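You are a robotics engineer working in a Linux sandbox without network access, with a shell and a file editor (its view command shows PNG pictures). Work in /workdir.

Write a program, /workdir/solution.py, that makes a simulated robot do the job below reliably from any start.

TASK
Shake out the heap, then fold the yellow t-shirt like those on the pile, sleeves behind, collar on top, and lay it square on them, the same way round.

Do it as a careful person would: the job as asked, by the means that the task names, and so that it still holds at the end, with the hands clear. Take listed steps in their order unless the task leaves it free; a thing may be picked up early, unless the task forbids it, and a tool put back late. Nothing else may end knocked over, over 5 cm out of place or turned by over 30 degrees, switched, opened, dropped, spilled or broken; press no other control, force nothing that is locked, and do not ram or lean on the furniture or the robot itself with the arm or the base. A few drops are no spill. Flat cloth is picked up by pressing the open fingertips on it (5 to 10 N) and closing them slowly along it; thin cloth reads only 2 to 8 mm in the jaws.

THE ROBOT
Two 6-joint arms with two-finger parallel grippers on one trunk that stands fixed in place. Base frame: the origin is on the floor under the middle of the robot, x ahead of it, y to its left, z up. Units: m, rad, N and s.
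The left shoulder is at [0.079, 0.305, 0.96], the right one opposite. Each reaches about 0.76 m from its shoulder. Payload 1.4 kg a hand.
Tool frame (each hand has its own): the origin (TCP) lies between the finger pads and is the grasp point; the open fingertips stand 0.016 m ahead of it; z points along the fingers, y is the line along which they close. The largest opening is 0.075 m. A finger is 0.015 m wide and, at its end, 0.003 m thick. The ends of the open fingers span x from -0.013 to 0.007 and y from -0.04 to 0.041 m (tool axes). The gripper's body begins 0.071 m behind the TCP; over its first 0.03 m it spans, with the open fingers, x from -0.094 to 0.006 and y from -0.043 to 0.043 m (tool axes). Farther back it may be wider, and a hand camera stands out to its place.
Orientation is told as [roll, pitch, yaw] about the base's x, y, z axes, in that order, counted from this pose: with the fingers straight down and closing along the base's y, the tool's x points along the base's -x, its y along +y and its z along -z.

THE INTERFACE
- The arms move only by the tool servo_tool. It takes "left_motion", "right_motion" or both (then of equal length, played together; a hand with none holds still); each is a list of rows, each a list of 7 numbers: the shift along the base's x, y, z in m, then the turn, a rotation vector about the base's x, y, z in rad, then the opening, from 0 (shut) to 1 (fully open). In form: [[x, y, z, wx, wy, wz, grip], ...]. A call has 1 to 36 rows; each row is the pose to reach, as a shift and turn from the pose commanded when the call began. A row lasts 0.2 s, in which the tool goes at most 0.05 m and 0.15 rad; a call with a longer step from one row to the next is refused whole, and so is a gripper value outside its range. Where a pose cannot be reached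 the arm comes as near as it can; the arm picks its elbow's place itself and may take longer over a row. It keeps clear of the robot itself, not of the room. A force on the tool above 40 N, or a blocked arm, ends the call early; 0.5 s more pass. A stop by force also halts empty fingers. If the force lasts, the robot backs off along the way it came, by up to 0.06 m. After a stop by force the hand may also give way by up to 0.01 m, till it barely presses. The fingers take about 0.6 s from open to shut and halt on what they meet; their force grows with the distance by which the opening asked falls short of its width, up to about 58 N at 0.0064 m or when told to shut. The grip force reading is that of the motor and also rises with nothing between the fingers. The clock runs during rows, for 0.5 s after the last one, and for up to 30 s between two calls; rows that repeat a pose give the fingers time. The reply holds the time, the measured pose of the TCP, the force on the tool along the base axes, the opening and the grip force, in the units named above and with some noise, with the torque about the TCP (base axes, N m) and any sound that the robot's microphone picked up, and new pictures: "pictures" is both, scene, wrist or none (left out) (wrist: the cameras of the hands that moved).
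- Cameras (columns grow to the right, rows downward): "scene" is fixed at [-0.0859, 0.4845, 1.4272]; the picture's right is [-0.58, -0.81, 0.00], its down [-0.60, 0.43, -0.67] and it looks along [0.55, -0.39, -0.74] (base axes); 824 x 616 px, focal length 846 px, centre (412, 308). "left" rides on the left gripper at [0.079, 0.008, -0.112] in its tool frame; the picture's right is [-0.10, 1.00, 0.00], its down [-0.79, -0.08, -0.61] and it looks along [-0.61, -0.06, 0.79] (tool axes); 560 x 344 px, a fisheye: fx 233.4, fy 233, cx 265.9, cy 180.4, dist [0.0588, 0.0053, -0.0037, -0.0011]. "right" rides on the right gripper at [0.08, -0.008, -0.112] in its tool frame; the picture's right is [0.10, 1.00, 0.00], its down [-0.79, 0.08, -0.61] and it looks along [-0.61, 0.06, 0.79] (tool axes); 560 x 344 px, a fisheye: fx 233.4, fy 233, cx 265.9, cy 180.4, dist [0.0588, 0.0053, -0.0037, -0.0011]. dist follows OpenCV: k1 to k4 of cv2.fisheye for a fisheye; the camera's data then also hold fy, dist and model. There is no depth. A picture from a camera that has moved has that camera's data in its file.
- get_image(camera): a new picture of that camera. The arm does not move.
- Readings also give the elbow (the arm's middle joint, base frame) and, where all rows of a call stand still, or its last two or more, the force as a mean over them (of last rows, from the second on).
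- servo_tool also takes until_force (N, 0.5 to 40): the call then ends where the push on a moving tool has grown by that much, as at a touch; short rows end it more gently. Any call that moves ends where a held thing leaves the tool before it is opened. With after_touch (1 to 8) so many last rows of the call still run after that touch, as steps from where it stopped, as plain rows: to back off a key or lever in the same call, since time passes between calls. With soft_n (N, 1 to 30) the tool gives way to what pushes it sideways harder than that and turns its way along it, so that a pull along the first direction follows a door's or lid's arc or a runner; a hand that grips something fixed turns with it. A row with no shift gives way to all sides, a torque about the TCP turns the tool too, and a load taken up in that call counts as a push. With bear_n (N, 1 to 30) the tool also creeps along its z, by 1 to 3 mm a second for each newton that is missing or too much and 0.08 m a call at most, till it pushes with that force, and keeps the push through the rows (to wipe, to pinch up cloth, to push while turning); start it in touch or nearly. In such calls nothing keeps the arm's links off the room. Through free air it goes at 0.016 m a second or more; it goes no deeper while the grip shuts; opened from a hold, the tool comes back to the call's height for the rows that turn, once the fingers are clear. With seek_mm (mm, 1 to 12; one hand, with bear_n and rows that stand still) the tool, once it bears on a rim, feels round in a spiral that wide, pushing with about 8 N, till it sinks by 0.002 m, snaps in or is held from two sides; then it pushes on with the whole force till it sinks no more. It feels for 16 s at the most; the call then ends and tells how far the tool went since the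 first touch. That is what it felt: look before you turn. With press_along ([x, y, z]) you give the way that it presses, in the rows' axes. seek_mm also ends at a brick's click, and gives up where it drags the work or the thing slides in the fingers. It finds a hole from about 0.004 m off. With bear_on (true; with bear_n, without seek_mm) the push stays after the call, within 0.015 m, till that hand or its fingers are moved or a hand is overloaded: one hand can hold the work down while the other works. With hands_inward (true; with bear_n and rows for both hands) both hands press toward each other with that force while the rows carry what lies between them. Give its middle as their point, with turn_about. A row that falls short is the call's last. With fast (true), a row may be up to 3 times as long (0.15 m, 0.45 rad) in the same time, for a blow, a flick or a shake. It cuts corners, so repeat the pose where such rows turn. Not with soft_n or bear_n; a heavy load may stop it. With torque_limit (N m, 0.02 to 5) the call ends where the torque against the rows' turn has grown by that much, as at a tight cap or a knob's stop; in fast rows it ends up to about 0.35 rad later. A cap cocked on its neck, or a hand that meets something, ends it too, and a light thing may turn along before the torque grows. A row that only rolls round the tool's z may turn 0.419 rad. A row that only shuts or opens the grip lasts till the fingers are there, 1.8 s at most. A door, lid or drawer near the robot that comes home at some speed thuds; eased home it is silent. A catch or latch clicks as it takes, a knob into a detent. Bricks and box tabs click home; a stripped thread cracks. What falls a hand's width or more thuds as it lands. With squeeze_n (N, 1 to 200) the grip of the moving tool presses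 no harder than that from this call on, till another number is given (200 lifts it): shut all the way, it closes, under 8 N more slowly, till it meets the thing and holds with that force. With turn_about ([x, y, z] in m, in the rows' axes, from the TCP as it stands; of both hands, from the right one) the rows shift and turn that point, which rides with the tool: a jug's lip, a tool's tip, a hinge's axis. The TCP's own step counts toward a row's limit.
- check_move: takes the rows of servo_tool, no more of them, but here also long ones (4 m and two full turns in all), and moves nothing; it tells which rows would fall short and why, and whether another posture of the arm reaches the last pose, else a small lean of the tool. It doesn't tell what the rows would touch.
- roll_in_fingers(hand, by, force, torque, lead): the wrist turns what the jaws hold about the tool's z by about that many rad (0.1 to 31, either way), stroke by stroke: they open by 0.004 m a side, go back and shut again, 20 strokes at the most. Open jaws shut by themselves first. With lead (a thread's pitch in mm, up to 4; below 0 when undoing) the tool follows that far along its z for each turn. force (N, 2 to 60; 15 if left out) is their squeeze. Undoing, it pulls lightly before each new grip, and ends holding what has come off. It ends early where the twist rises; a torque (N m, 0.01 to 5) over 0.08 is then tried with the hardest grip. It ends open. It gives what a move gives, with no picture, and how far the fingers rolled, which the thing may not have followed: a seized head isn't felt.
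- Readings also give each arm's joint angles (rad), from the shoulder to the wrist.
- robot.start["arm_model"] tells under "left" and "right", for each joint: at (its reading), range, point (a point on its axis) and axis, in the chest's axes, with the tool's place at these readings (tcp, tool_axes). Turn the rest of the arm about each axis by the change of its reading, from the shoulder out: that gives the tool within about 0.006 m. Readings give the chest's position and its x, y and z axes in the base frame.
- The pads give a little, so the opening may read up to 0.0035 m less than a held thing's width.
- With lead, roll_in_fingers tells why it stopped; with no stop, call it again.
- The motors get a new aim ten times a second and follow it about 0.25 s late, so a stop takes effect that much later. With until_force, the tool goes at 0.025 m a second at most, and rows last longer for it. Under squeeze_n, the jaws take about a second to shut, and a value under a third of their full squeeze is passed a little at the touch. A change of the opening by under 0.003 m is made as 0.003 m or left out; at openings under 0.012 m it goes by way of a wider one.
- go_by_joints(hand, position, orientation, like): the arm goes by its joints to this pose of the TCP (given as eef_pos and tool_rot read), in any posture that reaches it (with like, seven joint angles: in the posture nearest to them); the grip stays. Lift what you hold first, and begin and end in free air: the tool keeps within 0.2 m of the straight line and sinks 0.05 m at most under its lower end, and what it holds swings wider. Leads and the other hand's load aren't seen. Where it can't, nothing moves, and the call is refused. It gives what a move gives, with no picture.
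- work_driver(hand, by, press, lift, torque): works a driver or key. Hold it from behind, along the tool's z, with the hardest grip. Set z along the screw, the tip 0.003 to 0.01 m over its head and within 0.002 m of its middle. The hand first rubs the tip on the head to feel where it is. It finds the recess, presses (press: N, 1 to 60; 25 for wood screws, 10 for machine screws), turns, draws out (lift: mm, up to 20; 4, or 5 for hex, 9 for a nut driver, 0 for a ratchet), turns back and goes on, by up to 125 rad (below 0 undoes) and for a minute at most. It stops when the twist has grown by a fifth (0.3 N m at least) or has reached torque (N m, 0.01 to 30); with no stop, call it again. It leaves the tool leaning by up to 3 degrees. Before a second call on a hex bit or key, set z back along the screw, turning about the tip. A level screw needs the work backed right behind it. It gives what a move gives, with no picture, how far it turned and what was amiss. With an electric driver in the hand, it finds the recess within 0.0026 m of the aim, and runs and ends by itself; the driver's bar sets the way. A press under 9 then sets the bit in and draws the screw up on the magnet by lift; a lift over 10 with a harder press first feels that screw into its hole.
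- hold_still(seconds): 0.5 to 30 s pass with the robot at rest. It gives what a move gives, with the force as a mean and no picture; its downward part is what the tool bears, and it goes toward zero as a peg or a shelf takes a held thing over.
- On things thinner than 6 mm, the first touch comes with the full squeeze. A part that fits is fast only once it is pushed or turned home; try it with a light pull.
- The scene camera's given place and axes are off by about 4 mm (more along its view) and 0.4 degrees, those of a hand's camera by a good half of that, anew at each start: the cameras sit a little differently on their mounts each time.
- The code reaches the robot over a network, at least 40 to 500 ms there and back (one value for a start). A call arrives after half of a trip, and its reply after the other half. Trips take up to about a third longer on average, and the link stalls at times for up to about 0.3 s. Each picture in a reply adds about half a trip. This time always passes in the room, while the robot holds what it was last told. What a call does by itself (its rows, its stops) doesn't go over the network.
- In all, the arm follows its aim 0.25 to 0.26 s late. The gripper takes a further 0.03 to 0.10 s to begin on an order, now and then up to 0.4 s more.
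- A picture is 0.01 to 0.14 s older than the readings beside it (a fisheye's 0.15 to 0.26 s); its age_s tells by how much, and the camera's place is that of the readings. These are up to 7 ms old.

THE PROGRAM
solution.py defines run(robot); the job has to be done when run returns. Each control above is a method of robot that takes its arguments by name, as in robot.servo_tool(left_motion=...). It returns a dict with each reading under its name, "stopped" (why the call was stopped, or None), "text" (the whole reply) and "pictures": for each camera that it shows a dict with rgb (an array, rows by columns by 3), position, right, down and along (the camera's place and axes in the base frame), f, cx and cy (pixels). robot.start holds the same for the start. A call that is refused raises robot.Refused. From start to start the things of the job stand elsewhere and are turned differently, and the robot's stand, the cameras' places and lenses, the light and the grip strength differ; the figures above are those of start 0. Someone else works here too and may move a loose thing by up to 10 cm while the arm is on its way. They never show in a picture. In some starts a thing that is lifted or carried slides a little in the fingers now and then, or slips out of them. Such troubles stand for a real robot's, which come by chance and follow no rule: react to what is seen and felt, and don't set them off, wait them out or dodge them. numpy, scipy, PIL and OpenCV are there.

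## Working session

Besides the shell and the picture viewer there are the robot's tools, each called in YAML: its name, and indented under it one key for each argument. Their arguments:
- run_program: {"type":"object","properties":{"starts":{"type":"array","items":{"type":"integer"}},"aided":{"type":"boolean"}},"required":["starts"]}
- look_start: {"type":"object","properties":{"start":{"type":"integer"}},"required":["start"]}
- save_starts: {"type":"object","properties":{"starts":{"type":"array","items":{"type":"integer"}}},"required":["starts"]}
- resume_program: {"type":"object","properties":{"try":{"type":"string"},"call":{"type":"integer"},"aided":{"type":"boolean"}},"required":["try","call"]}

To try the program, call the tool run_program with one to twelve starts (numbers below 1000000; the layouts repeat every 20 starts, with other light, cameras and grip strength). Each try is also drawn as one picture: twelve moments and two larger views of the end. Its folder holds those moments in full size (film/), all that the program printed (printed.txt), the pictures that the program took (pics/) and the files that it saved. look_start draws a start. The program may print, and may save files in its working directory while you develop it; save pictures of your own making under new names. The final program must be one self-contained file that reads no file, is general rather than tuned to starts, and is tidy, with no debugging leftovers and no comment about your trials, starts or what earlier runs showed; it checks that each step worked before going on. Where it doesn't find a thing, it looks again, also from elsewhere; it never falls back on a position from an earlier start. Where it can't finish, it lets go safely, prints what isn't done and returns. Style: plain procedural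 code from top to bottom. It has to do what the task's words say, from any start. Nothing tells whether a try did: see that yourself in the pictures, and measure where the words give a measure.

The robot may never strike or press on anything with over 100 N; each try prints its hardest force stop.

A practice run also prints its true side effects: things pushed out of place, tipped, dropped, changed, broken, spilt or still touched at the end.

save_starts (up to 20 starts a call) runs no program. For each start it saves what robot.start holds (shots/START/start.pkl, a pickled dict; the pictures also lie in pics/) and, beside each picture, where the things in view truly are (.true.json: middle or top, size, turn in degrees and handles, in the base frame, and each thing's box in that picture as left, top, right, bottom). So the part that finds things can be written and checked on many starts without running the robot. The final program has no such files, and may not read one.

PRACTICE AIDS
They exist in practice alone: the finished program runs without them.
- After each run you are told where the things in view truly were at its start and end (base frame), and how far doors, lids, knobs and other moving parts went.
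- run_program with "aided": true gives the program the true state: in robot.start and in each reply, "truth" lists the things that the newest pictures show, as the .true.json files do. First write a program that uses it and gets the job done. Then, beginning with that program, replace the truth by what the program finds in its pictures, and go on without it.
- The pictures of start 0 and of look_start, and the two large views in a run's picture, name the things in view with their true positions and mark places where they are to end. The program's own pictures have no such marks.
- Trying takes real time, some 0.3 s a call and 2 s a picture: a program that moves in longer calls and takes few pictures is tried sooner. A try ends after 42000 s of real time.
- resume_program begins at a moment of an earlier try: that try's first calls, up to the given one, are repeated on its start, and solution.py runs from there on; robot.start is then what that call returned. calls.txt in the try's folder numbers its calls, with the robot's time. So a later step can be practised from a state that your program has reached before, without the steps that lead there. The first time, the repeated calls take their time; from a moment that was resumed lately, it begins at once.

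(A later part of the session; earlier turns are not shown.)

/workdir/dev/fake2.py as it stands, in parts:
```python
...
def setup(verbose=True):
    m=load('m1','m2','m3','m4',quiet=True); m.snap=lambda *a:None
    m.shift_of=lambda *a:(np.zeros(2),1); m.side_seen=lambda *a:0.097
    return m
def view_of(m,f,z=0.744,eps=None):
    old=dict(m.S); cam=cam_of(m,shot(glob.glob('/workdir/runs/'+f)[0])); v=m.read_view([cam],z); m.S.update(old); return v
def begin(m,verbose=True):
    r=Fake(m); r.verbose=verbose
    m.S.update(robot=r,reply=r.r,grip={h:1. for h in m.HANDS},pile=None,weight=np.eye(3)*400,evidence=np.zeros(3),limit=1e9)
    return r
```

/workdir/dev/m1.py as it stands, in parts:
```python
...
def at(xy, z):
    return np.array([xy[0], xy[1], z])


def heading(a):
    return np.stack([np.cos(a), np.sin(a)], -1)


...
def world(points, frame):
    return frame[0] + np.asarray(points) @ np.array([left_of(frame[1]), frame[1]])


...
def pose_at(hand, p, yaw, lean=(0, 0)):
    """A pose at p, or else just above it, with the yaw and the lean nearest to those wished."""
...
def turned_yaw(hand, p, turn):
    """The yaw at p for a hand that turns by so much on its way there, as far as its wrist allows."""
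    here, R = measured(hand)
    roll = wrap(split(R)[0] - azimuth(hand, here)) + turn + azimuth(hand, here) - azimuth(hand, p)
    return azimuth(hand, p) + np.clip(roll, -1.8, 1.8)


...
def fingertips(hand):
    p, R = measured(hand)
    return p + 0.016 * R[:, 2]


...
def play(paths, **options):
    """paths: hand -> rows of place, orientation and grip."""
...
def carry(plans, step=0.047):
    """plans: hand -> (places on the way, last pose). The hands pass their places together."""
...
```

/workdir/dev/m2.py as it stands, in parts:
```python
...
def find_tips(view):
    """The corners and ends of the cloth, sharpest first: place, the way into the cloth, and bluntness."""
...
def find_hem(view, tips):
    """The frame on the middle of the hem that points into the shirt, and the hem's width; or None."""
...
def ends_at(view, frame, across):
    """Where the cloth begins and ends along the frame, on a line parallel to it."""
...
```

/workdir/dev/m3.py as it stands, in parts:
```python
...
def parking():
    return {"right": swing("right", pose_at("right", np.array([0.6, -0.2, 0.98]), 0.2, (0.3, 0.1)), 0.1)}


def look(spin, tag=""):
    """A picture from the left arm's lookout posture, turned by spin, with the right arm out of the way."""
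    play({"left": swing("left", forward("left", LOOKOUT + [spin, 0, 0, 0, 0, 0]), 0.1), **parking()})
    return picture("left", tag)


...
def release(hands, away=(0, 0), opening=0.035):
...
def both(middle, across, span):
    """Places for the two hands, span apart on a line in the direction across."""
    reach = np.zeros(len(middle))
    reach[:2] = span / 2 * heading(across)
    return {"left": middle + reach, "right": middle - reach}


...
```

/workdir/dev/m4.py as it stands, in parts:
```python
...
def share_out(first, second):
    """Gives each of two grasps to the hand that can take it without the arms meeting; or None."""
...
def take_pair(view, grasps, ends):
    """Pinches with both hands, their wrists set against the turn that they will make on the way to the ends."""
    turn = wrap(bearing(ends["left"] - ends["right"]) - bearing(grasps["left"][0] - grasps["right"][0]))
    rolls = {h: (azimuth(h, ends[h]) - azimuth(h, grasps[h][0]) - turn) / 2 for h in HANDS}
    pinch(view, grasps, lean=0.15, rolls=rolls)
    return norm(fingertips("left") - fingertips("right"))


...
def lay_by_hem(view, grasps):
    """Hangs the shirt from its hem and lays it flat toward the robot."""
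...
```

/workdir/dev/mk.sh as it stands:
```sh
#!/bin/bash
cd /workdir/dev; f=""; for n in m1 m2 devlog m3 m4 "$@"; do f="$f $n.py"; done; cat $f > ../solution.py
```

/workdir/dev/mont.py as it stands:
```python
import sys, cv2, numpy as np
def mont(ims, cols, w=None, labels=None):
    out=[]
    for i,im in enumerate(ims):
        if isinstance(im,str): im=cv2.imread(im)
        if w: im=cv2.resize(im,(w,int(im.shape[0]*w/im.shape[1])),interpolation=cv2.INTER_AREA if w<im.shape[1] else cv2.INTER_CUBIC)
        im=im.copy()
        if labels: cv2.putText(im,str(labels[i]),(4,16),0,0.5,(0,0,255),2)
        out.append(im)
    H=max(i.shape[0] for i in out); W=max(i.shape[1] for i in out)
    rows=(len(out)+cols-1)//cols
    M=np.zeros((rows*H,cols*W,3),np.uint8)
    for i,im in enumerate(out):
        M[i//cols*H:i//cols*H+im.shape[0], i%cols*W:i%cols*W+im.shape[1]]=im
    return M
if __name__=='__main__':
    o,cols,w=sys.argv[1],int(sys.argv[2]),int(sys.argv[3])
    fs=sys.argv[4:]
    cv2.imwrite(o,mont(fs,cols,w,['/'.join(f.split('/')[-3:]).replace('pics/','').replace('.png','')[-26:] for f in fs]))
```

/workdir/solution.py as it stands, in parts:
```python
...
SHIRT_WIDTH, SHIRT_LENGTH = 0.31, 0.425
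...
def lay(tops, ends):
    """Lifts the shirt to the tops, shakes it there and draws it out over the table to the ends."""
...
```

```bash
cd /workdir; cat dev/m4.py
```

```text
# ---------------------------------------------------------------- shaking out

def share_out(first, second):
    """Gives each of two grasps to the hand that can take it without the arms meeting; or None."""
    best = (0.01, None)
    for grasps in (dict(left=first, right=second), dict(left=second, right=first)):
        across = unit(grasps["left"][0] - grasps["right"][0])
        found = {h: stance(h, edge + 0.022 * way + 0.008 * heading(azimuth(h, edge)), way, 0.04, TABLE_Z, -0.15 * side * across)
                 for (h, (edge, way)), side in zip(grasps.items(), (1, -1))}
        if all(found.values()) and across[1] > 0:
            room = clearance({h: v[:2] for h, v in found.items()})
            log("   room", room)  #DEV
            if room > best[0]:
                best = (room, grasps)
    return best[1]


def nearest(tips, xy):
    return min(tips, key=lambda tip: norm(tip[0] - xy))[:2]


def lay_by_tip(view, tips, held):
    """Hangs the shirt from one tip and draws it out in a strip, which has its farthest corner for its other end."""
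    held = np.array(held if held else [view["outline"].mean(0)])
    tips = sorted(tips, key=lambda tip: tip[2] - 0.5 * norm(held - tip[0]).min())
    tips = [(edge, way) for edge, way, _ in tips if stance("left", edge + 0.022 * way, way, 0.04, ground(edge))]
    if not tips:
        raise Trouble("the shirt is out of reach")
    pinch(view, {"left": tips[0]}, doubt=0.02)
    way = lay({"left": np.array([0.42, 0.6, 1.34])}, {"left": np.array([0.42, 0.07])})
    held = [fingertips("left")[:2]]
    release(["left"], 0.015 * way)
    return held


def take_pair(view, grasps, ends):
    """Pinches with both hands, their wrists set against the turn that they will make on the way to the ends."""
    turn = wrap(bearing(ends["left"] - ends["right"]) - bearing(grasps["left"][0] - grasps["right"][0]))
    rolls = {h: (azimuth(h, ends[h]) - azimuth(h, grasps[h][0]) - turn) / 2 for h in HANDS}
    pinch(view, grasps, lean=0.15, rolls=rolls)
    return norm(fingertips("left") - fingertips("right"))


def lay_by_pair(view, grasps):
    """Hangs the shirt from two tips and lays it away from the robot, so that what hung down lies near."""
    top, end = np.array([0.26, 0.3, 1.21]), np.array([0.6, 0.21])
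    span = min(take_pair(view, grasps, both(end, 1.31, 0.45)) + 0.005, 0.47)
    way = lay(both(top, 1.31, span), both(end, 1.31, span))
    held = [fingertips(h)[:2] for h in HANDS]
    release(HANDS, 0.015 * way)
    return held


def lay_by_hem(view, grasps):
    """Hangs the shirt from its hem and lays it flat toward the robot."""
    top, end, span = np.array([0.68, 0.165, 1.23]), np.array([0.275, 0.315]), SHIRT_WIDTH - 0.035
    span = min(take_pair(view, grasps, both(end, 1.22, span)) + 0.04, span)
    way = lay(both(top, 1.22, span), both(end, 1.22, span))
    held = [fingertips(h)[:2] for h in HANDS]
    release(HANDS, 0.015 * way)
    return held


def change_hands(view, grasps):
    """Lays the hem down so that each hand can take the corner that the other one had."""
    top, end, span = np.array([0.3, 0.47, 1.2]), np.array([0.395, 0.3]), SHIRT_WIDTH - 0.035
    span = min(take_pair(view, grasps, both(end, 0.8, span)) + 0.02, span)
    way = lay(both(top, 0.9, span), both(end, 0.8, span))
    pivot = fingertips("right")[:2]
    release(["right"], 0.015 * way)
    play(parking())
    arc = [at(pivot + (span - 0.01) * heading(a), TABLE_Z + 0.035) for a in np.linspace(0.8, -0.75, 7)[1:]]
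    carry({"left": (arc[:-1], pose_at("left", arc[-1], turned_yaw("left", arc[-1], -1.55)))}, 0.035)
    held = [fingertips("left")[:2], pivot]
    release(["left"], 0.015 * unit(arc[-1] - arc[-2])[:2])
    return held


def lies_flat(view, frame, tries):
    patch = view["patch"]
    body = share(patch, frame, (-0.14, 0.14), (0.008, 0.36))
    corner = min(share(patch, frame, (s * 0.125, s * 0.145), (0.005, 0.025)) for s in (1, -1))
    length = min(ends_at(view, frame, s * 0.075)[1] for s in (1, -1))
    sleeve = min(share(patch, frame, (s * 0.165, s * 0.215), (0.22, 0.42)) for s in (1, -1))
    log("FLAT? body %.3f corner %.2f length %.3f sleeve %.2f" % (body, corner, length, sleeve), frame)  #DEV
    return body > 0.99 and corner > 0.7 and length > SHIRT_LENGTH - 0.03 and sleeve > (0.08 if tries < 3 else 0.02)


def shake_out():
    """Lifts, shakes and lays the shirt until it lies flat on its front, hem near. Gives the view and the hem's frame."""
    last, held, pairs, hems = None, [], 0, 0
    for _ in range(25):
        if S["reply"]["t"] > S["limit"]: raise SystemError("time cap")  #DEV
        view = overview("after_%s" % last)
        tips = find_tips(view)
        hem = find_hem(view, tips)
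        printed = print_of(view, view["yellow"])[1]
        log("STATE", last, "hem", hem, "print", printed)  #DEV
        try:
            grasps, wrong_way = None, False
            if hem:
                frame, width = hem
                squared = square_up(view, frame, (1, -1))
                if last == "hem" and printed < 0.0003 and lies_flat(view, squared, hems):
                    return view, squared
                corners = [(world([u, ends_at(view, frame, u)[0]], frame), frame[1])
                           for u in (width / 2 - 0.02, 0.02 - width / 2)]
                if last == "change":
                    held = [edge for edge, _ in corners]
                elif hems < 7:
                    grasps = share_out(*corners)
                    wrong_way = grasps and (printed > 0.002) != (grasps["right"] is corners[0])
            if last == "change":
                grasps = share_out(*(nearest(tips, xy) for xy in held))
            if grasps:
                last, hems = "change" if wrong_way else "hem", hems + 1
                log("MOVE", last)  #DEV
                held = change_hands(view, grasps) if wrong_way else lay_by_hem(view, grasps)
                continue
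            if last == "tip":
                far = max(tips, key=lambda tip: norm(tip[0] - held[0]))[:2]
                near = nearest(tips, held[0])
                log("   strip", norm(far[0] - near[0]))  #DEV
                grasps = share_out(far, near) if norm(far[0] - near[0]) > 0.43 else None
            elif last == "pair" and pairs < 4:
                depths = [abs(local(tip[0], (held[0], unit(held[1] - held[0])))[0]) for tip in tips]
                peak = tips[np.argmax(depths)][:2]
                far = nearest(tips, max(held, key=lambda xy: norm(xy - peak[0])))
                log("   peak", max(depths), peak, far)  #DEV
                grasps = share_out(peak, far) if max(depths) > 0.17 else None
            if grasps:
                last, pairs = "pair", pairs + 1
                log("MOVE", last)  #DEV
                held = lay_by_pair(view, grasps)
            else:
                last, pairs, hems = "tip", 0, 0
                log("MOVE", last)  #DEV
                held = lay_by_tip(view, tips, held)
        except Trouble as trouble:
            print("While shaking out:", trouble)
            log("TROUBLE", trouble)  #DEV
            let_go()
            last = None
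    raise Trouble("the shirt would not lie flat")


# ---------------------------------------------------------------- folding

def side_seen(frame, side, along):
    """How far out the folded side lies within a stretch of the frame, in a new close picture."""
    close = colours(from_above(picture("left", "over"), TABLE_Z + 0.006))
    cloth = cv2.morphologyEx(close["yellow"].astype(np.uint8), cv2.MORPH_OPEN, disc(0.004)) > 0
    u, w = local(GRID[cloth & grown(close["wood"], CELL)], frame).T
    u = side * u[(w > along[0]) & (w < along[1]) & (side * u > 0.04) & (side * u < 0.2)]
    return np.quantile(u, 0.35) if len(u) > 5 else 0.0


def fold_in(view, frame, side, point, to_along, watched):
    """Turns a point of the shirt's edge over onto its back, so that the side comes to the width of the pile."""
    inward = -side * left_of(frame[1])
    shift = pinch(view, {"left": (world(point, frame), inward)})["left"]
    frame = (frame[0] + shift, frame[1])
    span = max(2 * (abs(point[0]) - 0.018) - FOLDED_WIDTH, 0.035)
    turn_over(["left"], span * inward + (to_along - point[1]) * frame[1])
    for _ in range(3):
        excess = side_seen(frame, side, watched) - FOLDED_WIDTH / 2
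        log("excess", excess)  #DEV
        if excess < 0.005:
            break
        p, R = measured("left")
        carry({"left": ([], pose_at("left", p + at(min(1.8 * excess, 0.06) * inward, 0), *split(R)))}, 0.03)
    release(["left"], 0.01 * inward)


def fold_sides(view, frame):
    """Folds each side with its sleeve onto the back."""
    for side, others in ((1, (-1,)), (-1, ())):
        point = outermost(view, frame, side, (0.22, 0.44))
        log("MOVE sleeve", side, point)  #DEV
        fold_in(view, frame, side, point, np.clip(point[1], 0.3, 0.35), (0.3, 0.38))
        for turn in range(4):
            view = overview("side")
            frame = square_up(view, frame, others)
            S["frame"] = frame  #DEV
            corner = outermost(view, frame, side, (0.012, 0.035))
            point = outermost(view, frame, side, (0.02, 0.44))
            log("FRAME", frame, "corner", corner, "widest", point)  #DEV
            if abs(point[0]) < FOLDED_WIDTH / 2 + 0.016 or turn == 3:
                break
            if abs(corner[0]) > 0.125:
                point = np.array([corner[0], 0.028])
            log("MOVE tuck", side, point)  #DEV
            fold_in(view, frame, side, point, point[1], (point[1] - 0.025, point[1] + 0.03))
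    return view, frame


def near_corners(view, frame):
    """Grasps for both hands at the near end of the narrow shirt."""
    start = ends_at(view, frame, 0)[0]
    sides = np.array([outermost(view, frame, s, (start, start + 0.05))[0] for s in (1, -1)])
    half = np.clip((sides[0] - sides[1]) / 2 - 0.02, 0.068, 0.08)
    return {h: (world([u, ends_at(view, frame, u)[0]], frame), frame[1])
            for h, u in zip(HANDS, sides.mean() + np.array([half, -half]))}


def fold_in_half(view, frame):
    """Folds the hem onto the shoulders."""
    log("MOVE half")  #DEV
    pinch(view, near_corners(view, frame), bite=0.026, lean=0.3)
    turn_over(HANDS, 0.355 * frame[1], rise=0.7, height=0.022, lean=0.3, step=0.04)
    release(HANDS, 0.01 * frame[1])
    view = overview("half", TABLE_Z + 0.015)
    size = np.ptp(local(view["outline"], frame), axis=0)
    log("HALF", size)  #DEV
    if np.any(np.abs(size - [FOLDED_WIDTH, FOLDED_LENGTH]) > 0.06):
        raise Trouble("the fold came out askew")
    return view


def turn_face_up(view, frame):
    """Lifts the folded shirt by its fold and lays it down on its other side."""
    log("MOVE flip")  #DEV
    pinch(view, near_corners(view, frame), opening=0.05, bite=0.03, lean=0.3, doubt=0.02)
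    now = {h: measured(h) for h in HANDS}
    across = (now["left"][0] - now["right"][0])[:2]
    up, down = {}, {}
    for h, side in zip(HANDS, (1, -1)):
        y = 0.26 + side * (norm(across) / 2 + 0.002)
        yaw = split(now[h][1])[0] + np.pi / 2 - bearing(across)
        up[h] = ([now[h][0] + at(0.05 * frame[1], 0.13), now[h][0] + at(0.03 * frame[1], 0.23)],
                 pose_at(h, np.array([0.31, y, 0.985]), yaw, (0, -0.3 * side)))
        down[h] = ([np.array([0.35, y, 0.92])], pose_at(h, np.array([0.495, y, 0.775]), yaw, (-0.4, -0.3 * side)))
    carry(up, 0.04)
    carry(down, 0.03)
    release(HANDS, (0.015, 0), 0.04)


# ---------------------------------------------------------------- stacking

def pile_in(cam):
    return find_folded(read_view([cam], PILE_Z - 0.01), "pale")


def find_pile():
    """Finds the pile from above, then measures its place from close by. Gives the picture from above."""
    for spin in (1.7, 2.1, 1.3, 0.9, 1.7):
        cam = look(spin, "pile")
        pile = pile_in(cam)
        if pile and abs(spin - spin_for(pile[0])) > 0.3:
            cam = look(spin_for(pile[0]), "pile")
            pile = pile_in(cam)
        if not pile:
            continue
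        hover = pose_at("left", at(pile[0] - 0.04 * pile[1], PILE_Z + 0.08), bearing(pile[1]) + np.pi / 2)
        play({"left": swing("left", hover, 0.1)})
        close = colours(from_above(picture("left", "pileclose"), PILE_Z - 0.008))
        score, S["pile"] = fit_folded((close["pale"] | close["blue"]) * 1.0 - close["wood"], [pile], 0.04)
        log("PILE", pile, "close", S["pile"], score, "true", S.get("true pile"))  #DEV
        if score > 0.3:
            return cam
    raise Trouble("the pile is not to be seen")


def tow_path(start, way, pile):
    """The fingers' path and heading that bring the shirt, trailing behind them, round and straight onto the pile."""
    trail, count = 0.15, 60
    first = bearing(way)
    last = first + 2 + wrap(bearing(-pile[1]) - first - 2)
    goal = pile[0] - (FOLDED_LENGTH / 2 - 0.012) * pile[1]

    def unroll(x):
        angles = np.interp(np.linspace(0, 1, count), np.linspace(0, 1, len(x) + 1), [first, *x[1:], last])
        ways = heading(angles)
        tail = start - trail * way + (np.cumsum(ways, 0) - way) * x[0] / (count - 1)
        return tail + trail * ways, angles, np.linspace(x[0], 0, count)

    def faults(x):
        path, angles, left = unroll(x)
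        flank = path - 0.05 * heading(angles) + 0.11 * left_of(heading(angles))
        return np.concatenate([
            200 * (path[-1] - goal), [x[0]],
            0.3 * np.diff(angles) / math.sqrt(x[0] / count),
            (angles - last) * np.interp(left, [0.08, 0.18, 0.28], [5, 1, 0]),
            40 * np.maximum(norm(path - BASE["left"][:2]) - 0.63, 0),
            20 * np.maximum(0.03 - off_pile(flank, pile), 0) * np.interp(left, [0.25, 0.35], [0, 1])])

    guess = [1.3 * norm(goal - start) + 0.1, *np.linspace(first, last, 16)[1:-1]]
    return unroll(least_squares(faults, guess, bounds=([0.02] + [-np.inf] * 14, np.inf)).x)


def tow(path, angles, left, pile):
    """Draws the held shirt along the path, low over the table and lifted over the pile's edge."""
    heights = np.minimum(np.interp(off_pile(path, pile), [0, 0.04, 0.07, 0.1], [0.822, 0.81, 0.775, 0.752]),
                         np.interp(left, [0, 0.08, 0.15], [0.795, 0.8, 0.822]))
    poses = [measured("left")]
    yaws = split(poses[0][1])[0] + angles - angles[0]
    for xy, yaw, z in list(zip(path, yaws, heights))[1:]:
        lean = 0.7 * split(poses[-1][1])[1]
        R = pose_at("left", at(xy, z + 0.016), yaw, lean)[1]
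        poses.append((at(xy, z) - 0.016 * R[:, 2], R))
    climb = max(1, int(np.argmax(heights > 0.76)))
    if climb > 1:
        move_held(into_rows({"left": poses[:climb]}, 0, 0.03))
        snap("left", "foot")  #DEV
    move_held(into_rows({"left": poses[climb - 1:]}, 0, 0.02))
    snap("left", "towed")  #DEV


def stack():
    """Draws the folded shirt by its fold onto the pile and checks how it lies there."""
    above = find_pile()
    view = overview("flipped", TABLE_Z + 0.015)
    folded = find_folded(view, "yellow")
    if not folded:
        raise Trouble("the folded shirt does not show its front")
    log("MOVE tow")  #DEV
    edge = world([0, ends_at(view, folded, 0)[0]], folded)
    pinch(view, {"left": (edge, folded[1])}, opening=0.05, bite=0.03, rolls={"left": -1.5}, doubt=0.02)
    tow(*tow_path(fingertips("left")[:2], -folded[1], S["pile"]), S["pile"])
    release(["left"], -0.005 * S["pile"][1], 0.04)
    pile = pile_in(above)
    view = read_view([look(spin_for(pile[0]), "final")], PILE_Z + 0.012)
    folded = find_folded(view, "yellow")
    log("FINAL", folded and (local(folded[0], pile), wrap(bearing(folded[1]) - bearing(pile[1]))), S.get("truth"), S.get("true pile"))  #DEV


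def run(robot):
    S.update(robot=robot, reply=robot.start, grip={h: 1.0 for h in HANDS}, pile=None,
             weight=np.eye(3) / 0.05 ** 2, evidence=np.zeros(3))
    S["limit"] = 260  #DEV
    for _ in range(1):
        try:
            view, frame = shake_out()
            view, frame = fold_sides(view, frame)
            turn_face_up(fold_in_half(view, frame), frame)
            stack()
            return
        except Trouble as trouble:
            print("Starting over:", trouble)
            log("TROUBLE", trouble)  #DEV
            let_go()
        except Exception as e:  #DEV
            import traceback  #DEV
            log(traceback.format_exc())  #DEV
            print(repr(e))  #DEV
            return  #DEV
    print("The shirt is not folded and stacked.")
```

```bash
cd /workdir; cat dev/lib2.py; cat dev/fake2.py; cat /tmp/t_dry.py
```

```text
import sys,glob,pickle,numpy as np,cv2,types
sys.path.insert(0,'/workdir/dev')
from mont import mont
def load(*names,quiet=False):
    m=types.ModuleType('m'); g=m.__dict__
    exec(compile(''.join(open('/workdir/dev/%s.py'%n).read() for n in names),'joined','exec'),g)
    g['log']=(lambda *a:None) if quiet else print
    g['keep']=lambda *a:None
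    return m
def shot(f): return pickle.load(open(f,'rb'))
def cam_of(m,d):
    """runs the program's own picture() on a saved shot"""
    h=d['hand']; p,R=d['pose']
    class Rb:
        def get_image(s,camera): return dict(pictures={h:d['cam']})
    m.S.update(robot=Rb(),reply={h+'_eef_pos':p,h+'_tool_rot':m.Rotation.from_matrix(R@m.DOWN).as_euler('xyz'),h+'_opening':d['opening']})
    cam=m.picture(h)
    if 'weight' in d: m.S.update(weight=d['weight'],evidence=d['evidence'])
    else: m.S.update(weight=np.eye(3)*400,evidence=400*cam['axes'].T@d.get('turn',np.zeros(3)))
    return cam
def crop(im,x0=0.1,x1=0.85,y0=-0.1,y1=0.7,scale=1.0):
    i=lambda v:int(round((v+0.25)/0.002))
    im=np.ascontiguousarray(im[max(0,i(y0)):i(y1),max(0,i(x0)):i(x1)].swapaxes(0,1)[::-1,::-1])
    return cv2.resize(im,None,fx=scale,fy=scale,interpolation=cv2.INTER_AREA if scale<1 else cv2.INTER_LINEAR) if scale!=1 else im
def px(xy): return tuple(int(round((v+0.25)/0.002)) for v in xy[:2])
def truth_of(d,name='yellow'):
    for t in d.get('truth') or []:
        if name in t['name']: return t
def name(f): return f.split('/')[-2][4:]+' '+f.split('/')[-1][5:-4].replace('_left','').replace('_right','R')
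def box(m,im,frame,hw,w0,w1,col):
    cv2.polylines(im,[np.int32([px(m.world(q,frame)) for q in ((hw,w0),(hw,w1),(-hw,w1),(-hw,w0))])],True,col,1)
"""A robot that only checks row limits, reach and how near the arms come."""
import sys; sys.path.insert(0,'/workdir/dev')
from lib2 import *
from scipy.spatial.transform import Rotation as Rt
def skeleton(m,h,p,R):
    q=m.inverse(h,p,R); out=m.at(m.heading(q[0]),0); w=lambda a:np.sin(a)*out+np.cos(a)*m.UP
    a=m.BASE[h]+0.02*out; b=a+0.264*w(q[1]); c=b+0.2522*w(q[1]+q[2]-0.24); d=p-R@m.TOOL; e=p+R@[-0.044,0,-0.08]
    return np.vstack([np.linspace(u,v,8) for u,v in ((a,b),(b,c),(c,d),(d,e),(e,p))]+[p+m.HULL@R.T])
class Fake:
    class Refused(Exception): pass
    def __init__(s,m,sid=10):
        s.m=m; s.start=pickle.load(open(f'/workdir/shots/{sid}/start.pkl','rb')); s.r=dict(s.start); s.r['stopped']=None; s.cam=None; s.verbose=True
        s.pose={h:(np.array(s.r[h+'_eef_pos']),Rt.from_euler('xyz',s.r[h+'_tool_rot']).as_matrix()@m.DOWN) for h in m.HANDS}
    def servo_tool(s,fast=False,**k):
        m=s.m; hs=[h for h in m.HANDS if h+'_motion' in k]; n=len(k[hs[0]+'_motion']); assert n<=36
        p0=dict(s.pose); near=1; notes=set()
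        for i in range(n):
            for h in hs:
                r=k[h+'_motion'][i]; p=p0[h][0]+r[:3]; R=m.rot(r[3:6])@p0[h][1]; f=3 if fast else 1
                assert 0<=r[6]<=1
                assert np.linalg.norm(p-s.pose[h][0])<=0.05*f,('step',p,s.pose[h][0]); assert np.linalg.norm(m.rotvec(R@s.pose[h][1].T))<=0.15*f,'turn'
                q=m.inverse(h,p,R)
                if np.any(q<m.LOW-0.025) or np.any(q>m.HIGH+0.025) or q[2]<0.25: notes.add('OUT %s %s %s'%(h,p.round(2),q.round(2)))
                if p[2]<0.745: notes.add('LOW '+h)
                s.pose[h]=(p,R); s.r[h+'_opening']=max(0.004,r[6]*0.075)
            near=min(near,m.clearance(s.pose))
        for h in hs:
            p,R=s.pose[h]; s.r[h+'_eef_pos']=list(p); s.r[h+'_tool_rot']=list(Rt.from_matrix(R@m.DOWN).as_euler('xyz'))
        s.r['t']+=0.2*n+0.7
        if s.verbose or notes or near<0.02: print('  t=%.1f n=%d'%(s.r['t'],n),*['%s %s y%.1f l%s'%(h[0],s.pose[h][0].round(3),m.split(s.pose[h][1])[0],m.split(s.pose[h][1])[1].round(1)) for h in hs],'near %.3f'%near,list(notes)[:2] or '')
        return dict(s.r)
    def get_image(s,camera): return dict(pictures={camera:s.start['pictures'][camera]})
def setup(verbose=True):
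    m=load('m1','m2','m3','m4',quiet=True); m.snap=lambda *a:None
    m.shift_of=lambda *a:(np.zeros(2),1); m.side_seen=lambda *a:0.097
    return m
def view_of(m,f,z=0.744,eps=None):
    old=dict(m.S); cam=cam_of(m,shot(glob.glob('/workdir/runs/'+f)[0])); v=m.read_view([cam],z); m.S.update(old); return v
def begin(m,verbose=True):
    r=Fake(m); r.verbose=verbose
    m.S.update(robot=r,reply=r.r,grip={h:1. for h in m.HANDS},pile=None,weight=np.eye(3)*400,evidence=np.zeros(3),limit=1e9)
    return r
import sys; sys.path.insert(0,'/workdir/dev')
from fake2 import *
import time
m=setup(); r=begin(m)
def stage(s): print('==',s); m.look(0)
t0=time.time(); r.verbose=False
stage('tip'); v=view_of(m,'007_start0/shot_*heap.pkl'); held=m.lay_by_tip(v,m.find_tips(v),[])
stage('ends'); g=m.share_out((np.array([0.42,0.55]),np.array([0,-1.])),(np.array([0.42,0.05]),np.array([0,1.]))); held=m.lay_by_pair(v,g)
stage('peak'); v=view_of(m,'007_start10/shot_*first.pkl'); tips=m.find_tips(v); g=m.share_out(m.nearest(tips,[0.3,0.2]),m.nearest(tips,[0.63,0.5])); held=m.lay_by_pair(v,g)
r.verbose=True
stage('hem'); v=view_of(m,'007_start10/shot_*second.pkl'); fr,w=m.find_hem(v,m.find_tips(v)); c=[(m.world([u,m.ends_at(v,fr,u)[0]],fr),fr[1]) for u in (w/2-0.02,0.02-w/2)]
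g=m.share_out(*c); m.lay_by_hem(v,g)
stage('change'); held=m.change_hands(v,g)
stage('hem2'); a,b=m.heading(1.6),m.heading(0.03); g=m.share_out((held[0]-0.02*a,a),(held[1]-0.02*b,b)); print(g); m.lay_by_hem(v,g)
stage('sleeve'); v=view_of(m,'009_start10/shot_*laid.pkl'); fr=m.square_up(v,m.find_hem(v,m.find_tips(v))[0],(1,-1)); m.log=print; print(m.lies_flat(v,fr,1)); m.log=lambda *a:None
for s in (1,-1):
    p=m.outermost(v,fr,s,(0.22,0.44)); m.fold_in(v,fr,s,p,0.32,(0.3,0.38)); stage('corner'); m.fold_in(v,fr,s,np.array([s*0.155,0.028]),0.028,(0,0.05)); stage('x')
v=view_of(m,'009_start10/shot_*corner0.pkl'); v2=view_of(m,'013_start10/shot_*half.pkl',0.755); m.overview=lambda *a:v2
m.fold_in_half(v,fr); stage('flip'); m.turn_face_up(v2,fr)
v3=view_of(m,'014_start10/shot_*flipped.pkl',0.755); m.overview=lambda *a:v3
for x,y,a in [(0.045,0.658,-22),(0.049,0.563,-23),(0.042,0.565,-75),(-0.026,0.585,-51)]:
    print('== stack'); pile=(np.array([x,y]),m.heading(np.radians(a+90))); m.pile_in=lambda c:pile
    ff=m.fit_folded; m.fit_folded=lambda votes,g,reach:(1,pile) if reach==0.04 else ff(votes,g,reach)
    m.stack(); m.fit_folded=ff
print(time.time()-t0)
```

```bash
cd /workdir; cat > /tmp/t_ch.py <<'E'
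import sys; sys.path.insert(0,'/workdir/dev')
from fake2 import *
m=setup()
v=None
def trial(top,ta,end,ea,a1):
    r=begin(m,False); m.look(0)
    v=view_of(m,'009_start10/shot_*laid.pkl'); fr,w=m.find_hem(v,m.find_tips(v)); c=[(m.world([u,m.ends_at(v,fr,u)[0]],fr),fr[1]) for u in (w/2-0.02,0.02-w/2)]
    g=m.share_out(*c)
    r.verbose=True
    top=np.array(top); end=np.array(end); span=0.275
    m.take_pair(v,g,m.both(end,ea,span))
    way=m.lay(m.both(top,ta,span),m.both(end,ea,span))
    pivot=m.fingertips("right")[:2]
    m.release(["right"],0.015*way); m.play(m.parking())
    arc=[m.at(pivot+(span-0.01)*m.heading(a),0.775) for a in np.linspace(ea,a1,7)[1:]]
    m.carry({"left":(arc[:-1],m.pose_at("left",arc[-1],m.turned_yaw("left",arc[-1],a1-ea)))},0.035)
    held=[m.fingertips("left")[:2],pivot]; m.release(["left"]); m.look(0)
    m.log=print
    a,b=m.heading(a1+2.35),m.heading(a1+0.78); g=m.share_out((held[0]-0.02*a,a),(held[1]-0.02*b,b)); print(g)
    m.log=lambda *a:None
    m.lay_by_hem(v,g)
trial([0.33,0.42,1.2],1.1,[0.39,0.3],1.05,-0.8)
E
python3 /tmp/t_ch.py
```

```text
  t=7.2 n=15 l [0.297 0.463 0.818] y1.2 l[-0.1 -0.1] r [0.204 0.191 0.817] y1.7 l[-0.1  0.7] near 0.090 
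  t=10.1 n=11 l [0.315 0.457 0.766] y1.2 l[-0.  -0.2] r [0.223 0.193 0.765] y1.7 l[-0.1  0.7] near 0.098 
  t=12.8 n=10 l [0.392 0.543 1.2  ] y1.1 l[0.6 0.4] r [0.268 0.297 1.2  ] y1.6 l[0.4 1.3] near 0.072 
  t=15.3 n=9 l [0.392 0.543 1.2  ] y1.1 l[0.6 0.4] r [0.268 0.297 1.2  ] y1.6 l[0.4 1.3] near 0.072 
  t=18.2 n=11 l [0.458 0.419 0.768] y1.0 l[-0.2  0.4] r [0.322 0.181 0.768] y1.5 l[-0.2  0.4] near 0.056 
  t=20.5 n=8 r [0.338 0.148 0.887] y1.5 l[-0.2  0.4] near 0.059 
  t=23.4 n=11 r [ 0.6  -0.2   0.98] y0.2 l[0.5 0.1] near 0.141 
  t=27.1 n=15 l [ 0.503 -0.003  0.775] y-0.8 l[ 0.2 -0.2] near 0.135 
  t=29.2 n=7 l [0.497 0.003 0.888] y-0.8 l[ 0.2 -0.2] near 0.096 
  t=33.7 n=19 l [0.407 0.204 1.251] y1.7 l[ 0.8 -0.2] r [ 0.6  -0.2   0.98] y0.2 l[0.5 0.1] near 0.091 
   room 0.09807341603530925
{'left': (array([0.298, 0.188]), array([ 1.  , -0.02])), 'right': (array([ 0.505, -0.025]), array([0.021, 1.   ]))}
  t=36.8 n=12 l [0.3   0.184 0.817] y1.4 l[-0.  -0.1] r [ 0.503 -0.023  0.817] y-0.0 l[ 0.2 -0. ] near 0.121 
  t=39.7 n=11 l [0.319 0.184 0.765] y1.5 l[ 0.  -0.1] r [ 0.504 -0.004  0.765] y-0.0 l[0.2 0. ] near 0.089 
  t=43.4 n=15 l [0.727 0.294 1.23 ] y0.4 l[1.6 0. ] r [0.633 0.036 1.23 ] y-1.2 l[1.3 0.6] near 0.083 
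  t=45.9 n=9 l [0.727 0.294 1.23 ] y0.4 l[1.6 0. ] r [0.633 0.036 1.23 ] y-1.2 l[1.3 0.6] near 0.181 
  t=49.4 n=14 l [0.322 0.444 0.768] y0.4 l[ 0.5 -0.2] r [0.228 0.186 0.768] y-0.6 l[-0. -0.] near 0.087 
  t=51.7 n=8 l [0.288 0.457 0.887] y0.4 l[ 0.5 -0.2] r [0.214 0.191 0.874] y-0.5 l[-0.   0.1] near 0.056 
```

```bash
cd /workdir; python3 - <<'E'
import re
p='dev/m4.py'; s=open(p).read()
s=s.replace("top, end, span = np.array([0.3, 0.47, 1.2]), np.array([0.395, 0.3]), SHIRT_WIDTH - 0.035","top, end, span = np.array([0.33, 0.43, 1.2]), np.array([0.39, 0.3]), SHIRT_WIDTH - 0.035")
s=s.replace("take_pair(view, grasps, both(end, 0.8, span)) + 0.02, span)","take_pair(view, grasps, both(end, 1.05, span)) + 0.02, span)")
s=s.replace("way = lay(both(top, 0.9, span), both(end, 0.8, span))","way = lay(both(top, 1.1, span), both(end, 1.05, span))")
s=s.replace("np.linspace(0.8, -0.75, 7)[1:]]","np.linspace(1.05, -0.8, 7)[1:]]")
s=s.replace('turned_yaw("left", arc[-1], -1.55)','turned_yaw("left", arc[-1], -1.85)')
open(p,'w').write(s)
E
dev/mk.sh; python3 -m py_compile solution.py && python3 /tmp/t_dry.py 2>&1 | grep -E "OUT|LOW|Error|Trouble|==|near 0.0[012]" | head -40
```

```text
== tip
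== ends
== peak
== hem
== change
== hem2
== sleeve
== corner
== x
== corner
== x
== flip
== stack
== stack
== stack
== stack
```

run_program:
  starts: [0,1,2,3,4,5,6,7,8,9,10,11]
  aided: true

```text
start 0: the program ran to its end; ended at 91 s after 38 calls; force stops 1, the hardest at 42 N; side effects: none; picture: runs/016_start0/film.png
truly, at the start (base frame, m): yellow t-shirt middle [0.317, 0.342, 0.767], its own corners (two of the hem, then the upper outer ends) [[0.336, 0.289, 0.742], [0.386, 0.355, 0.742], [0.398, 0.397, 0.741], [0.277, 0.26, 0.741]], the middle of its top edge [0.285, 0.442, 0.749], 20% lying open; folded white t-shirt middle [0.078, 0.584, 0.771], turned -43.0 degrees; folded blue t-shirt middle [0.082, 0.595, 0.75], turned -46.0 degrees
truly, at the end (base frame, m): yellow t-shirt middle [0.446, 0.359, 0.757], its own corners (two of the hem, then the upper outer ends) [[0.423, 0.09, 0.745], [0.467, 0.354, 0.784], [0.511, 0.53, 0.741], [0.336, 0.383, 0.764]], the middle of its top edge [0.456, 0.45, 0.742], 38% lying open
While shaking out: the fingers got no hold on the shirt
Starting over: a move was stopped: stopped in row 3 (right hand): the force on the tool passed its limit at 42 N (the readings are from after the stop); the commanded pose is now the measured one
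The shirt is not folded and stacked.

start 1: the program ran to its end; ended at 35 s after 15 calls; force stops 1, the hardest at 46 N; side effects: none; picture: runs/016_start1/film.png
truly, at the start (base frame, m): yellow t-shirt middle [0.314, 0.372, 0.767], its own corners (two of the hem, then the upper outer ends) [[0.301, 0.428, 0.742], [0.244, 0.367, 0.742], [0.228, 0.327, 0.741], [0.363, 0.45, 0.741]], the middle of its top edge [0.335, 0.27, 0.749], 20% lying open; folded white t-shirt middle [0.046, 0.622, 0.771], turned -60.0 degrees; folded blue t-shirt middle [0.053, 0.629, 0.75], turned -62.0 degrees
truly, at the end (base frame, m): yellow t-shirt middle [0.442, 0.303, 0.754], its own corners (two of the hem, then the upper outer ends) [[0.462, 0.51, 0.742], [0.479, 0.491, 0.752], [0.412, 0.247, 0.752], [0.454, 0.305, 0.741]], the middle of its top edge [0.406, 0.126, 0.744], 40% lying open
Starting over: a move was stopped: stopped in row 2 (right hand): the force on the tool passed its limit at 46 N (the readings are from after the stop); the commanded pose is now the measured one
The shirt is not folded and stacked.

start 2: the program ran to its end; ended at 288 s after 119 calls; force stops 0; side effects: none; picture: runs/016_start2/film.png
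truly, at the start (base frame, m): yellow t-shirt middle [0.328, 0.35, 0.767], its own corners (two of the hem, then the upper outer ends) [[0.383, 0.334, 0.742], [0.359, 0.414, 0.742], [0.332, 0.448, 0.741], [0.371, 0.269, 0.741]], the middle of its top edge [0.229, 0.383, 0.749], 20% lying open; folded white t-shirt middle [0.011, 0.572, 0.771], turned -47.0 degrees
truly, at the end (base frame, m): yellow t-shirt middle [0.474, 0.251, 0.748], its own corners (two of the hem, then the upper outer ends) [[0.391, 0.195, 0.749], [0.544, 0.02, 0.752], [0.255, 0.178, 0.747], [0.659, 0.418, 0.743]], the middle of its top edge [0.4, 0.396, 0.742], 66% lying open
ing out: a move was stopped: stopped in row 13 (left hand): the arm was blocked (arm near the robot's body); the commanded pose is now the measured one
While shaking out: a move was stopped: stopped in row 13 (left hand): the arm was blocked (arm near the robot's body); the commanded pose is now the measured one
While shaking out: a move was stopped: stopped in row 13 (left hand): the arm was blocked (arm near the robot's body); the commanded pose is now the measured one
While shaking out: a move was stopped: stopped in row 13 (left hand): the arm was blocked (arm near the robot's body); the commanded pose is now the measured one
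While shaking out: a move was stopped: stopped in row 13 (left hand): the arm was blocked (arm near the robot's body); the commanded pose is now the measured one
While shaking out: a move was stopped: stopped in row 13 (left hand): the arm was blocked (arm near the robot's body); the commanded pose is now the measured one
While shaking out: a move was stopped: stopped in row 13 (left hand): the arm was blocked (arm near the robot's body); the commanded pose is now the measured one
While shaking out: a move was stopped: stopped in row 13 (left hand): the arm was blocked (arm near the robot's body); the commanded pose is now the measured one
While shaking out: a move was stopped: stopped in row 14 (left hand): the arm was blocked (arm near the robot's body); the commanded pose is now the measured one
While shaking out: a move was stopped: stopped in row 13 (left hand): the arm was blocked (arm near the robot's body); the commanded pose is now the measured one
While shaking out: a move was stopped: stopped in row 13 (left hand): the arm was blocked (arm near the robot's body); the commanded pose is now the measured one
While shaking out: a move was stopped: stopped in row 13 (left hand): the arm was blocked (arm near the robot's body); the commanded pose is now the measured one
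While shaking out: a move was stopped: stopped in row 14 (left hand): the arm was blocked (arm near the robot's body); the commanded pose is now the measured one
While shaking out: a move was stopped: stopped in row 13 (left hand): the arm was blocked (arm near the robot's body); the commanded pose is now the measured one
While shaking out: a move was stopped: stopped in row 14 (left hand): the arm was blocked (arm near the robot's body); the commanded pose is now the measured one
While shaking out: the fingers got no hold on the shirt
SystemError('time cap')

start 3: the program ran to its end; ended at 33 s after 13 calls; force stops 1, the hardest at 46 N; side effects: none; picture: runs/016_start3/film.png
truly, at the start (base frame, m): yellow t-shirt middle [0.314, 0.372, 0.767], its own corners (two of the hem, then the upper outer ends) [[0.3, 0.427, 0.742], [0.244, 0.367, 0.742], [0.228, 0.326, 0.741], [0.362, 0.45, 0.741]], the middle of its top edge [0.336, 0.27, 0.749], 20% lying open; folded white t-shirt middle [0.0, 0.594, 0.771], turned -48.0 degrees; folded blue t-shirt middle [0.007, 0.601, 0.75], turned -51.0 degrees
truly, at the end (base frame, m): yellow t-shirt middle [0.446, 0.335, 0.751], its own corners (two of the hem, then the upper outer ends) [[0.509, 0.565, 0.742], [0.461, 0.519, 0.745], [0.445, 0.291, 0.779], [0.358, 0.387, 0.745]], the middle of its top edge [0.418, 0.134, 0.754], 42% lying open
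Starting over: a move was stopped: stopped in row 2 (right hand): the force on the tool passed its limit at 46 N (the readings are from after the stop); the commanded pose is now the measured one
The shirt is not folded and stacked.

start 4: the program ran to its end; ended at 58 s after 21 calls; force stops 1, the hardest at 48 N; side effects: none; picture: runs/016_start4/film.png
truly, at the start (base frame, m): yellow t-shirt middle [0.31, 0.371, 0.767], its own corners (two of the hem, then the upper outer ends) [[0.28, 0.42, 0.742], [0.244, 0.345, 0.742], [0.241, 0.302, 0.741], [0.333, 0.46, 0.741]], the middle of its top edge [0.36, 0.28, 0.749], 20% lying open; folded white t-shirt middle [0.089, 0.601, 0.771], turned -22.0 degrees; folded blue t-shirt middle [0.09, 0.611, 0.75], turned -24.0 degrees
truly, at the end (base frame, m): yellow t-shirt middle [0.427, 0.349, 0.753], its own corners (two of the hem, then the upper outer ends) [[0.457, 0.099, 0.742], [0.494, 0.268, 0.742], [0.336, 0.491, 0.745], [0.476, 0.391, 0.741]], the middle of its top edge [0.374, 0.509, 0.766], 41% lying open
Starting over: a move was stopped: stopped in row 2 (right hand): the force on the tool passed its limit at 48 N (the readings are from after the stop); the commanded pose is now the measured one
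The shirt is not folded and stacked.

start 5: the program ran to its end; ended at 73 s after 32 calls; force stops 2, the hardest at 44 N; side effects: none; picture: runs/016_start5/film.png
truly, at the start (base frame, m): yellow t-shirt middle [0.315, 0.372, 0.767], its own corners (two of the hem, then the upper outer ends) [[0.305, 0.428, 0.742], [0.244, 0.371, 0.742], [0.226, 0.332, 0.741], [0.368, 0.447, 0.741]], the middle of its top edge [0.33, 0.269, 0.749], 21% lying open
truly, at the end (base frame, m): yellow t-shirt middle [0.421, 0.366, 0.755], its own corners (two of the hem, then the upper outer ends) [[0.418, 0.122, 0.764], [0.407, 0.334, 0.779], [0.473, 0.48, 0.741], [0.357, 0.356, 0.741]], the middle of its top edge [0.404, 0.508, 0.755], 40% lying open
While shaking out: a move was stopped: stopped in row 2 (right hand): the force on the tool passed its limit at 44 N (the readings are from after the stop); the commanded pose is now the measured one
Starting over: a move was stopped: stopped in row 3 (right hand): the force on the tool passed its limit at 40 N (the readings are from after the stop); the commanded pose is now the measured one
The shirt is not folded and stacked.

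start 6: the program ran to its end; ended at 234 s after 99 calls; force stops 4, the hardest at 48 N; side effects: none; picture: runs/016_start6/film.png
truly, at the start (base frame, m): yellow t-shirt middle [0.318, 0.343, 0.767], its own corners (two of the hem, then the upper outer ends) [[0.342, 0.291, 0.742], [0.386, 0.361, 0.742], [0.394, 0.404, 0.741], [0.285, 0.257, 0.741]], the middle of its top edge [0.278, 0.439, 0.749], 20% lying open
truly, at the end (base frame, m): yellow t-shirt middle [0.425, 0.353, 0.751], its own corners (two of the hem, then the upper outer ends) [[0.412, 0.349, 0.749], [0.421, 0.075, 0.749], [0.334, 0.402, 0.742], [0.513, 0.567, 0.747]], the middle of its top edge [0.399, 0.51, 0.762], 50% lying open
While shaking out: a move was stopped: stopped in row 4 (right hand): the force on the tool passed its limit at 40 N (the readings are from after the stop); the commanded pose is now the measured one
While shaking out: the shirt is not where it lay
While shaking out: a move was stopped: stopped in row 4 (right hand): the force on the tool passed its limit at 40 N (the readings are from after the stop); the commanded pose is now the measured one
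While shaking out: a move was stopped: stopped in row 4 (right hand): the force on the tool passed its limit at 43 N (the readings are from after the stop); the commanded pose is now the measured one
Starting over: a move was stopped: stopped in row 2 (right hand): the force on the tool passed its limit at 48 N (the readings are from after the stop); the commanded pose is now the measured one
The shirt is not folded and stacked.

start 7: the program ran to its end; ended at 135 s after 71 calls; force stops 1, the hardest at 43 N; side effects: none; picture: runs/016_start7/film.png
truly, at the start (base frame, m): yellow t-shirt middle [0.326, 0.366, 0.767], its own corners (two of the hem, then the upper outer ends) [[0.362, 0.411, 0.742], [0.279, 0.419, 0.742], [0.237, 0.408, 0.741], [0.417, 0.376, 0.741]], the middle of its top edge [0.258, 0.288, 0.749], 20% lying open
truly, at the end (base frame, m): yellow t-shirt middle [0.538, 0.232, 0.751], its own corners (two of the hem, then the upper outer ends) [[0.561, 0.456, 0.754], [0.603, 0.398, 0.744], [0.409, 0.184, 0.758], [0.407, 0.212, 0.747]], the middle of its top edge [0.524, 0.011, 0.743], 48% lying open
While shaking out: the fingers got no hold on the shirt
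While shaking out: the fingers got no hold on the shirt
While shaking out: the fingers got no hold on the shirt
Starting over: a move was stopped: stopped in row 3 (right hand): the force on the tool passed its limit at 43 N (the readings are from after the stop); the commanded pose is now the measured one
The shirt is not folded and stacked.

start 8: the program ran to its end; ended at 62 s after 22 calls; force stops 0; side effects: none; picture: runs/016_start8/film.png
truly, at the start (base frame, m): yellow t-shirt middle [0.31, 0.371, 0.767], its own corners (two of the hem, then the upper outer ends) [[0.281, 0.42, 0.742], [0.244, 0.346, 0.742], [0.24, 0.302, 0.741], [0.333, 0.46, 0.741]], the middle of its top edge [0.36, 0.28, 0.749], 20% lying open
truly, at the end (base frame, m): yellow t-shirt middle [0.527, 0.235, 0.752], its own corners (two of the hem, then the upper outer ends) [[0.632, 0.422, 0.747], [0.535, 0.427, 0.745], [0.392, 0.13, 0.741], [0.378, 0.223, 0.741]], the middle of its top edge [0.519, 0.057, 0.742], 44% lying open
Starting over: a move was stopped: stopped in row 12 (right hand): the held thing left the tool; the commanded pose is now the measured one
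The shirt is not folded and stacked.

start 9: the program ran to its end; ended at 30 s after 15 calls; force stops 1, the hardest at 42 N; side effects: none; picture: runs/016_start9/film.png
truly, at the start (base frame, m): yellow t-shirt middle [0.33, 0.357, 0.767], its own corners (two of the hem, then the upper outer ends) [[0.386, 0.367, 0.742], [0.328, 0.427, 0.742], [0.289, 0.446, 0.741], [0.405, 0.305, 0.741]], the middle of its top edge [0.226, 0.341, 0.749], 20% lying open
truly, at the end (base frame, m): yellow t-shirt middle [0.442, 0.309, 0.753], its own corners (two of the hem, then the upper outer ends) [[0.446, 0.275, 0.742], [0.488, 0.505, 0.746], [0.459, 0.503, 0.741], [0.391, 0.123, 0.741]], the middle of its top edge [0.432, 0.303, 0.748], 41% lying open
Starting over: a move was stopped: stopped in row 4 (right hand): the force on the tool passed its limit at 42 N (the readings are from after the stop); the commanded pose is now the measured one
The shirt is not folded and stacked.

start 10: the program ran to its end; ended at 264 s after 101 calls; force stops 0; side effects: none; picture: runs/016_start10/film.png
truly, at the start (base frame, m): yellow t-shirt middle [0.326, 0.348, 0.767], its own corners (two of the hem, then the upper outer ends) [[0.378, 0.322, 0.742], [0.368, 0.405, 0.742], [0.347, 0.444, 0.741], [0.355, 0.261, 0.741]], the middle of its top edge [0.234, 0.397, 0.749], 20% lying open; folded white t-shirt middle [0.048, 0.572, 0.771], turned -40.0 degrees; folded blue t-shirt middle [0.05, 0.586, 0.75], turned -42.0 degrees
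truly, at the end (base frame, m): yellow t-shirt middle [0.474, 0.255, 0.744], its own corners (two of the hem, then the upper outer ends) [[0.221, 0.175, 0.742], [0.314, 0.47, 0.752], [0.637, 0.376, 0.741], [0.508, 0.078, 0.741]], the middle of its top edge [0.662, 0.192, 0.742], 94% lying open; folded white t-shirt middle [0.048, 0.572, 0.771], turned -40.0 degrees; folded blue t-shirt middle [0.05, 0.586, 0.75], turned -42.0 degrees
While shaking out: the shirt's edge is out of reach
While shaking out: a move was stopped: stopped in row 5 (right hand): the arm was blocked (arm near the robot's body); the commanded pose is now the measured one
While shaking out: a move was stopped: stopped in row 5 (right hand): the arm was blocked (arm near the robot's body); the commanded pose is now the measured one
While shaking out: a move was stopped: stopped in row 5 (right hand): the arm was blocked (arm near the robot's body); the commanded pose is now the measured one
SystemError('time cap')

start 11: the program ran to its end; ended at 175 s after 65 calls; force stops 1, the hardest at 42 N; side effects: none; picture: runs/016_start11/film.png
truly, at the start (base frame, m): yellow t-shirt middle [0.324, 0.346, 0.767], its own corners (two of the hem, then the upper outer ends) [[0.369, 0.31, 0.742], [0.376, 0.393, 0.742], [0.364, 0.435, 0.741], [0.335, 0.255, 0.741]], the middle of its top edge [0.244, 0.413, 0.749], 20% lying open; folded white t-shirt middle [0.095, 0.602, 0.771], turned -44.0 degrees; folded blue t-shirt middle [0.099, 0.612, 0.75], turned -47.0 degrees
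truly, at the end (base frame, m): yellow t-shirt middle [0.546, 0.265, 0.751], its own corners (two of the hem, then the upper outer ends) [[0.445, 0.481, 0.742], [0.558, 0.319, 0.768], [0.541, 0.007, 0.741], [0.66, 0.445, 0.746]], the middle of its top edge [0.48, 0.256, 0.756], 40% lying open
While shaking out: the fingers got no hold on the shirt
Starting over: a move was stopped: stopped in row 10 (right hand): the force on the tool passed its limit at 42 N (the readings are from after the stop); the commanded pose is now the measured one
The shirt is not folded and stacked.
```

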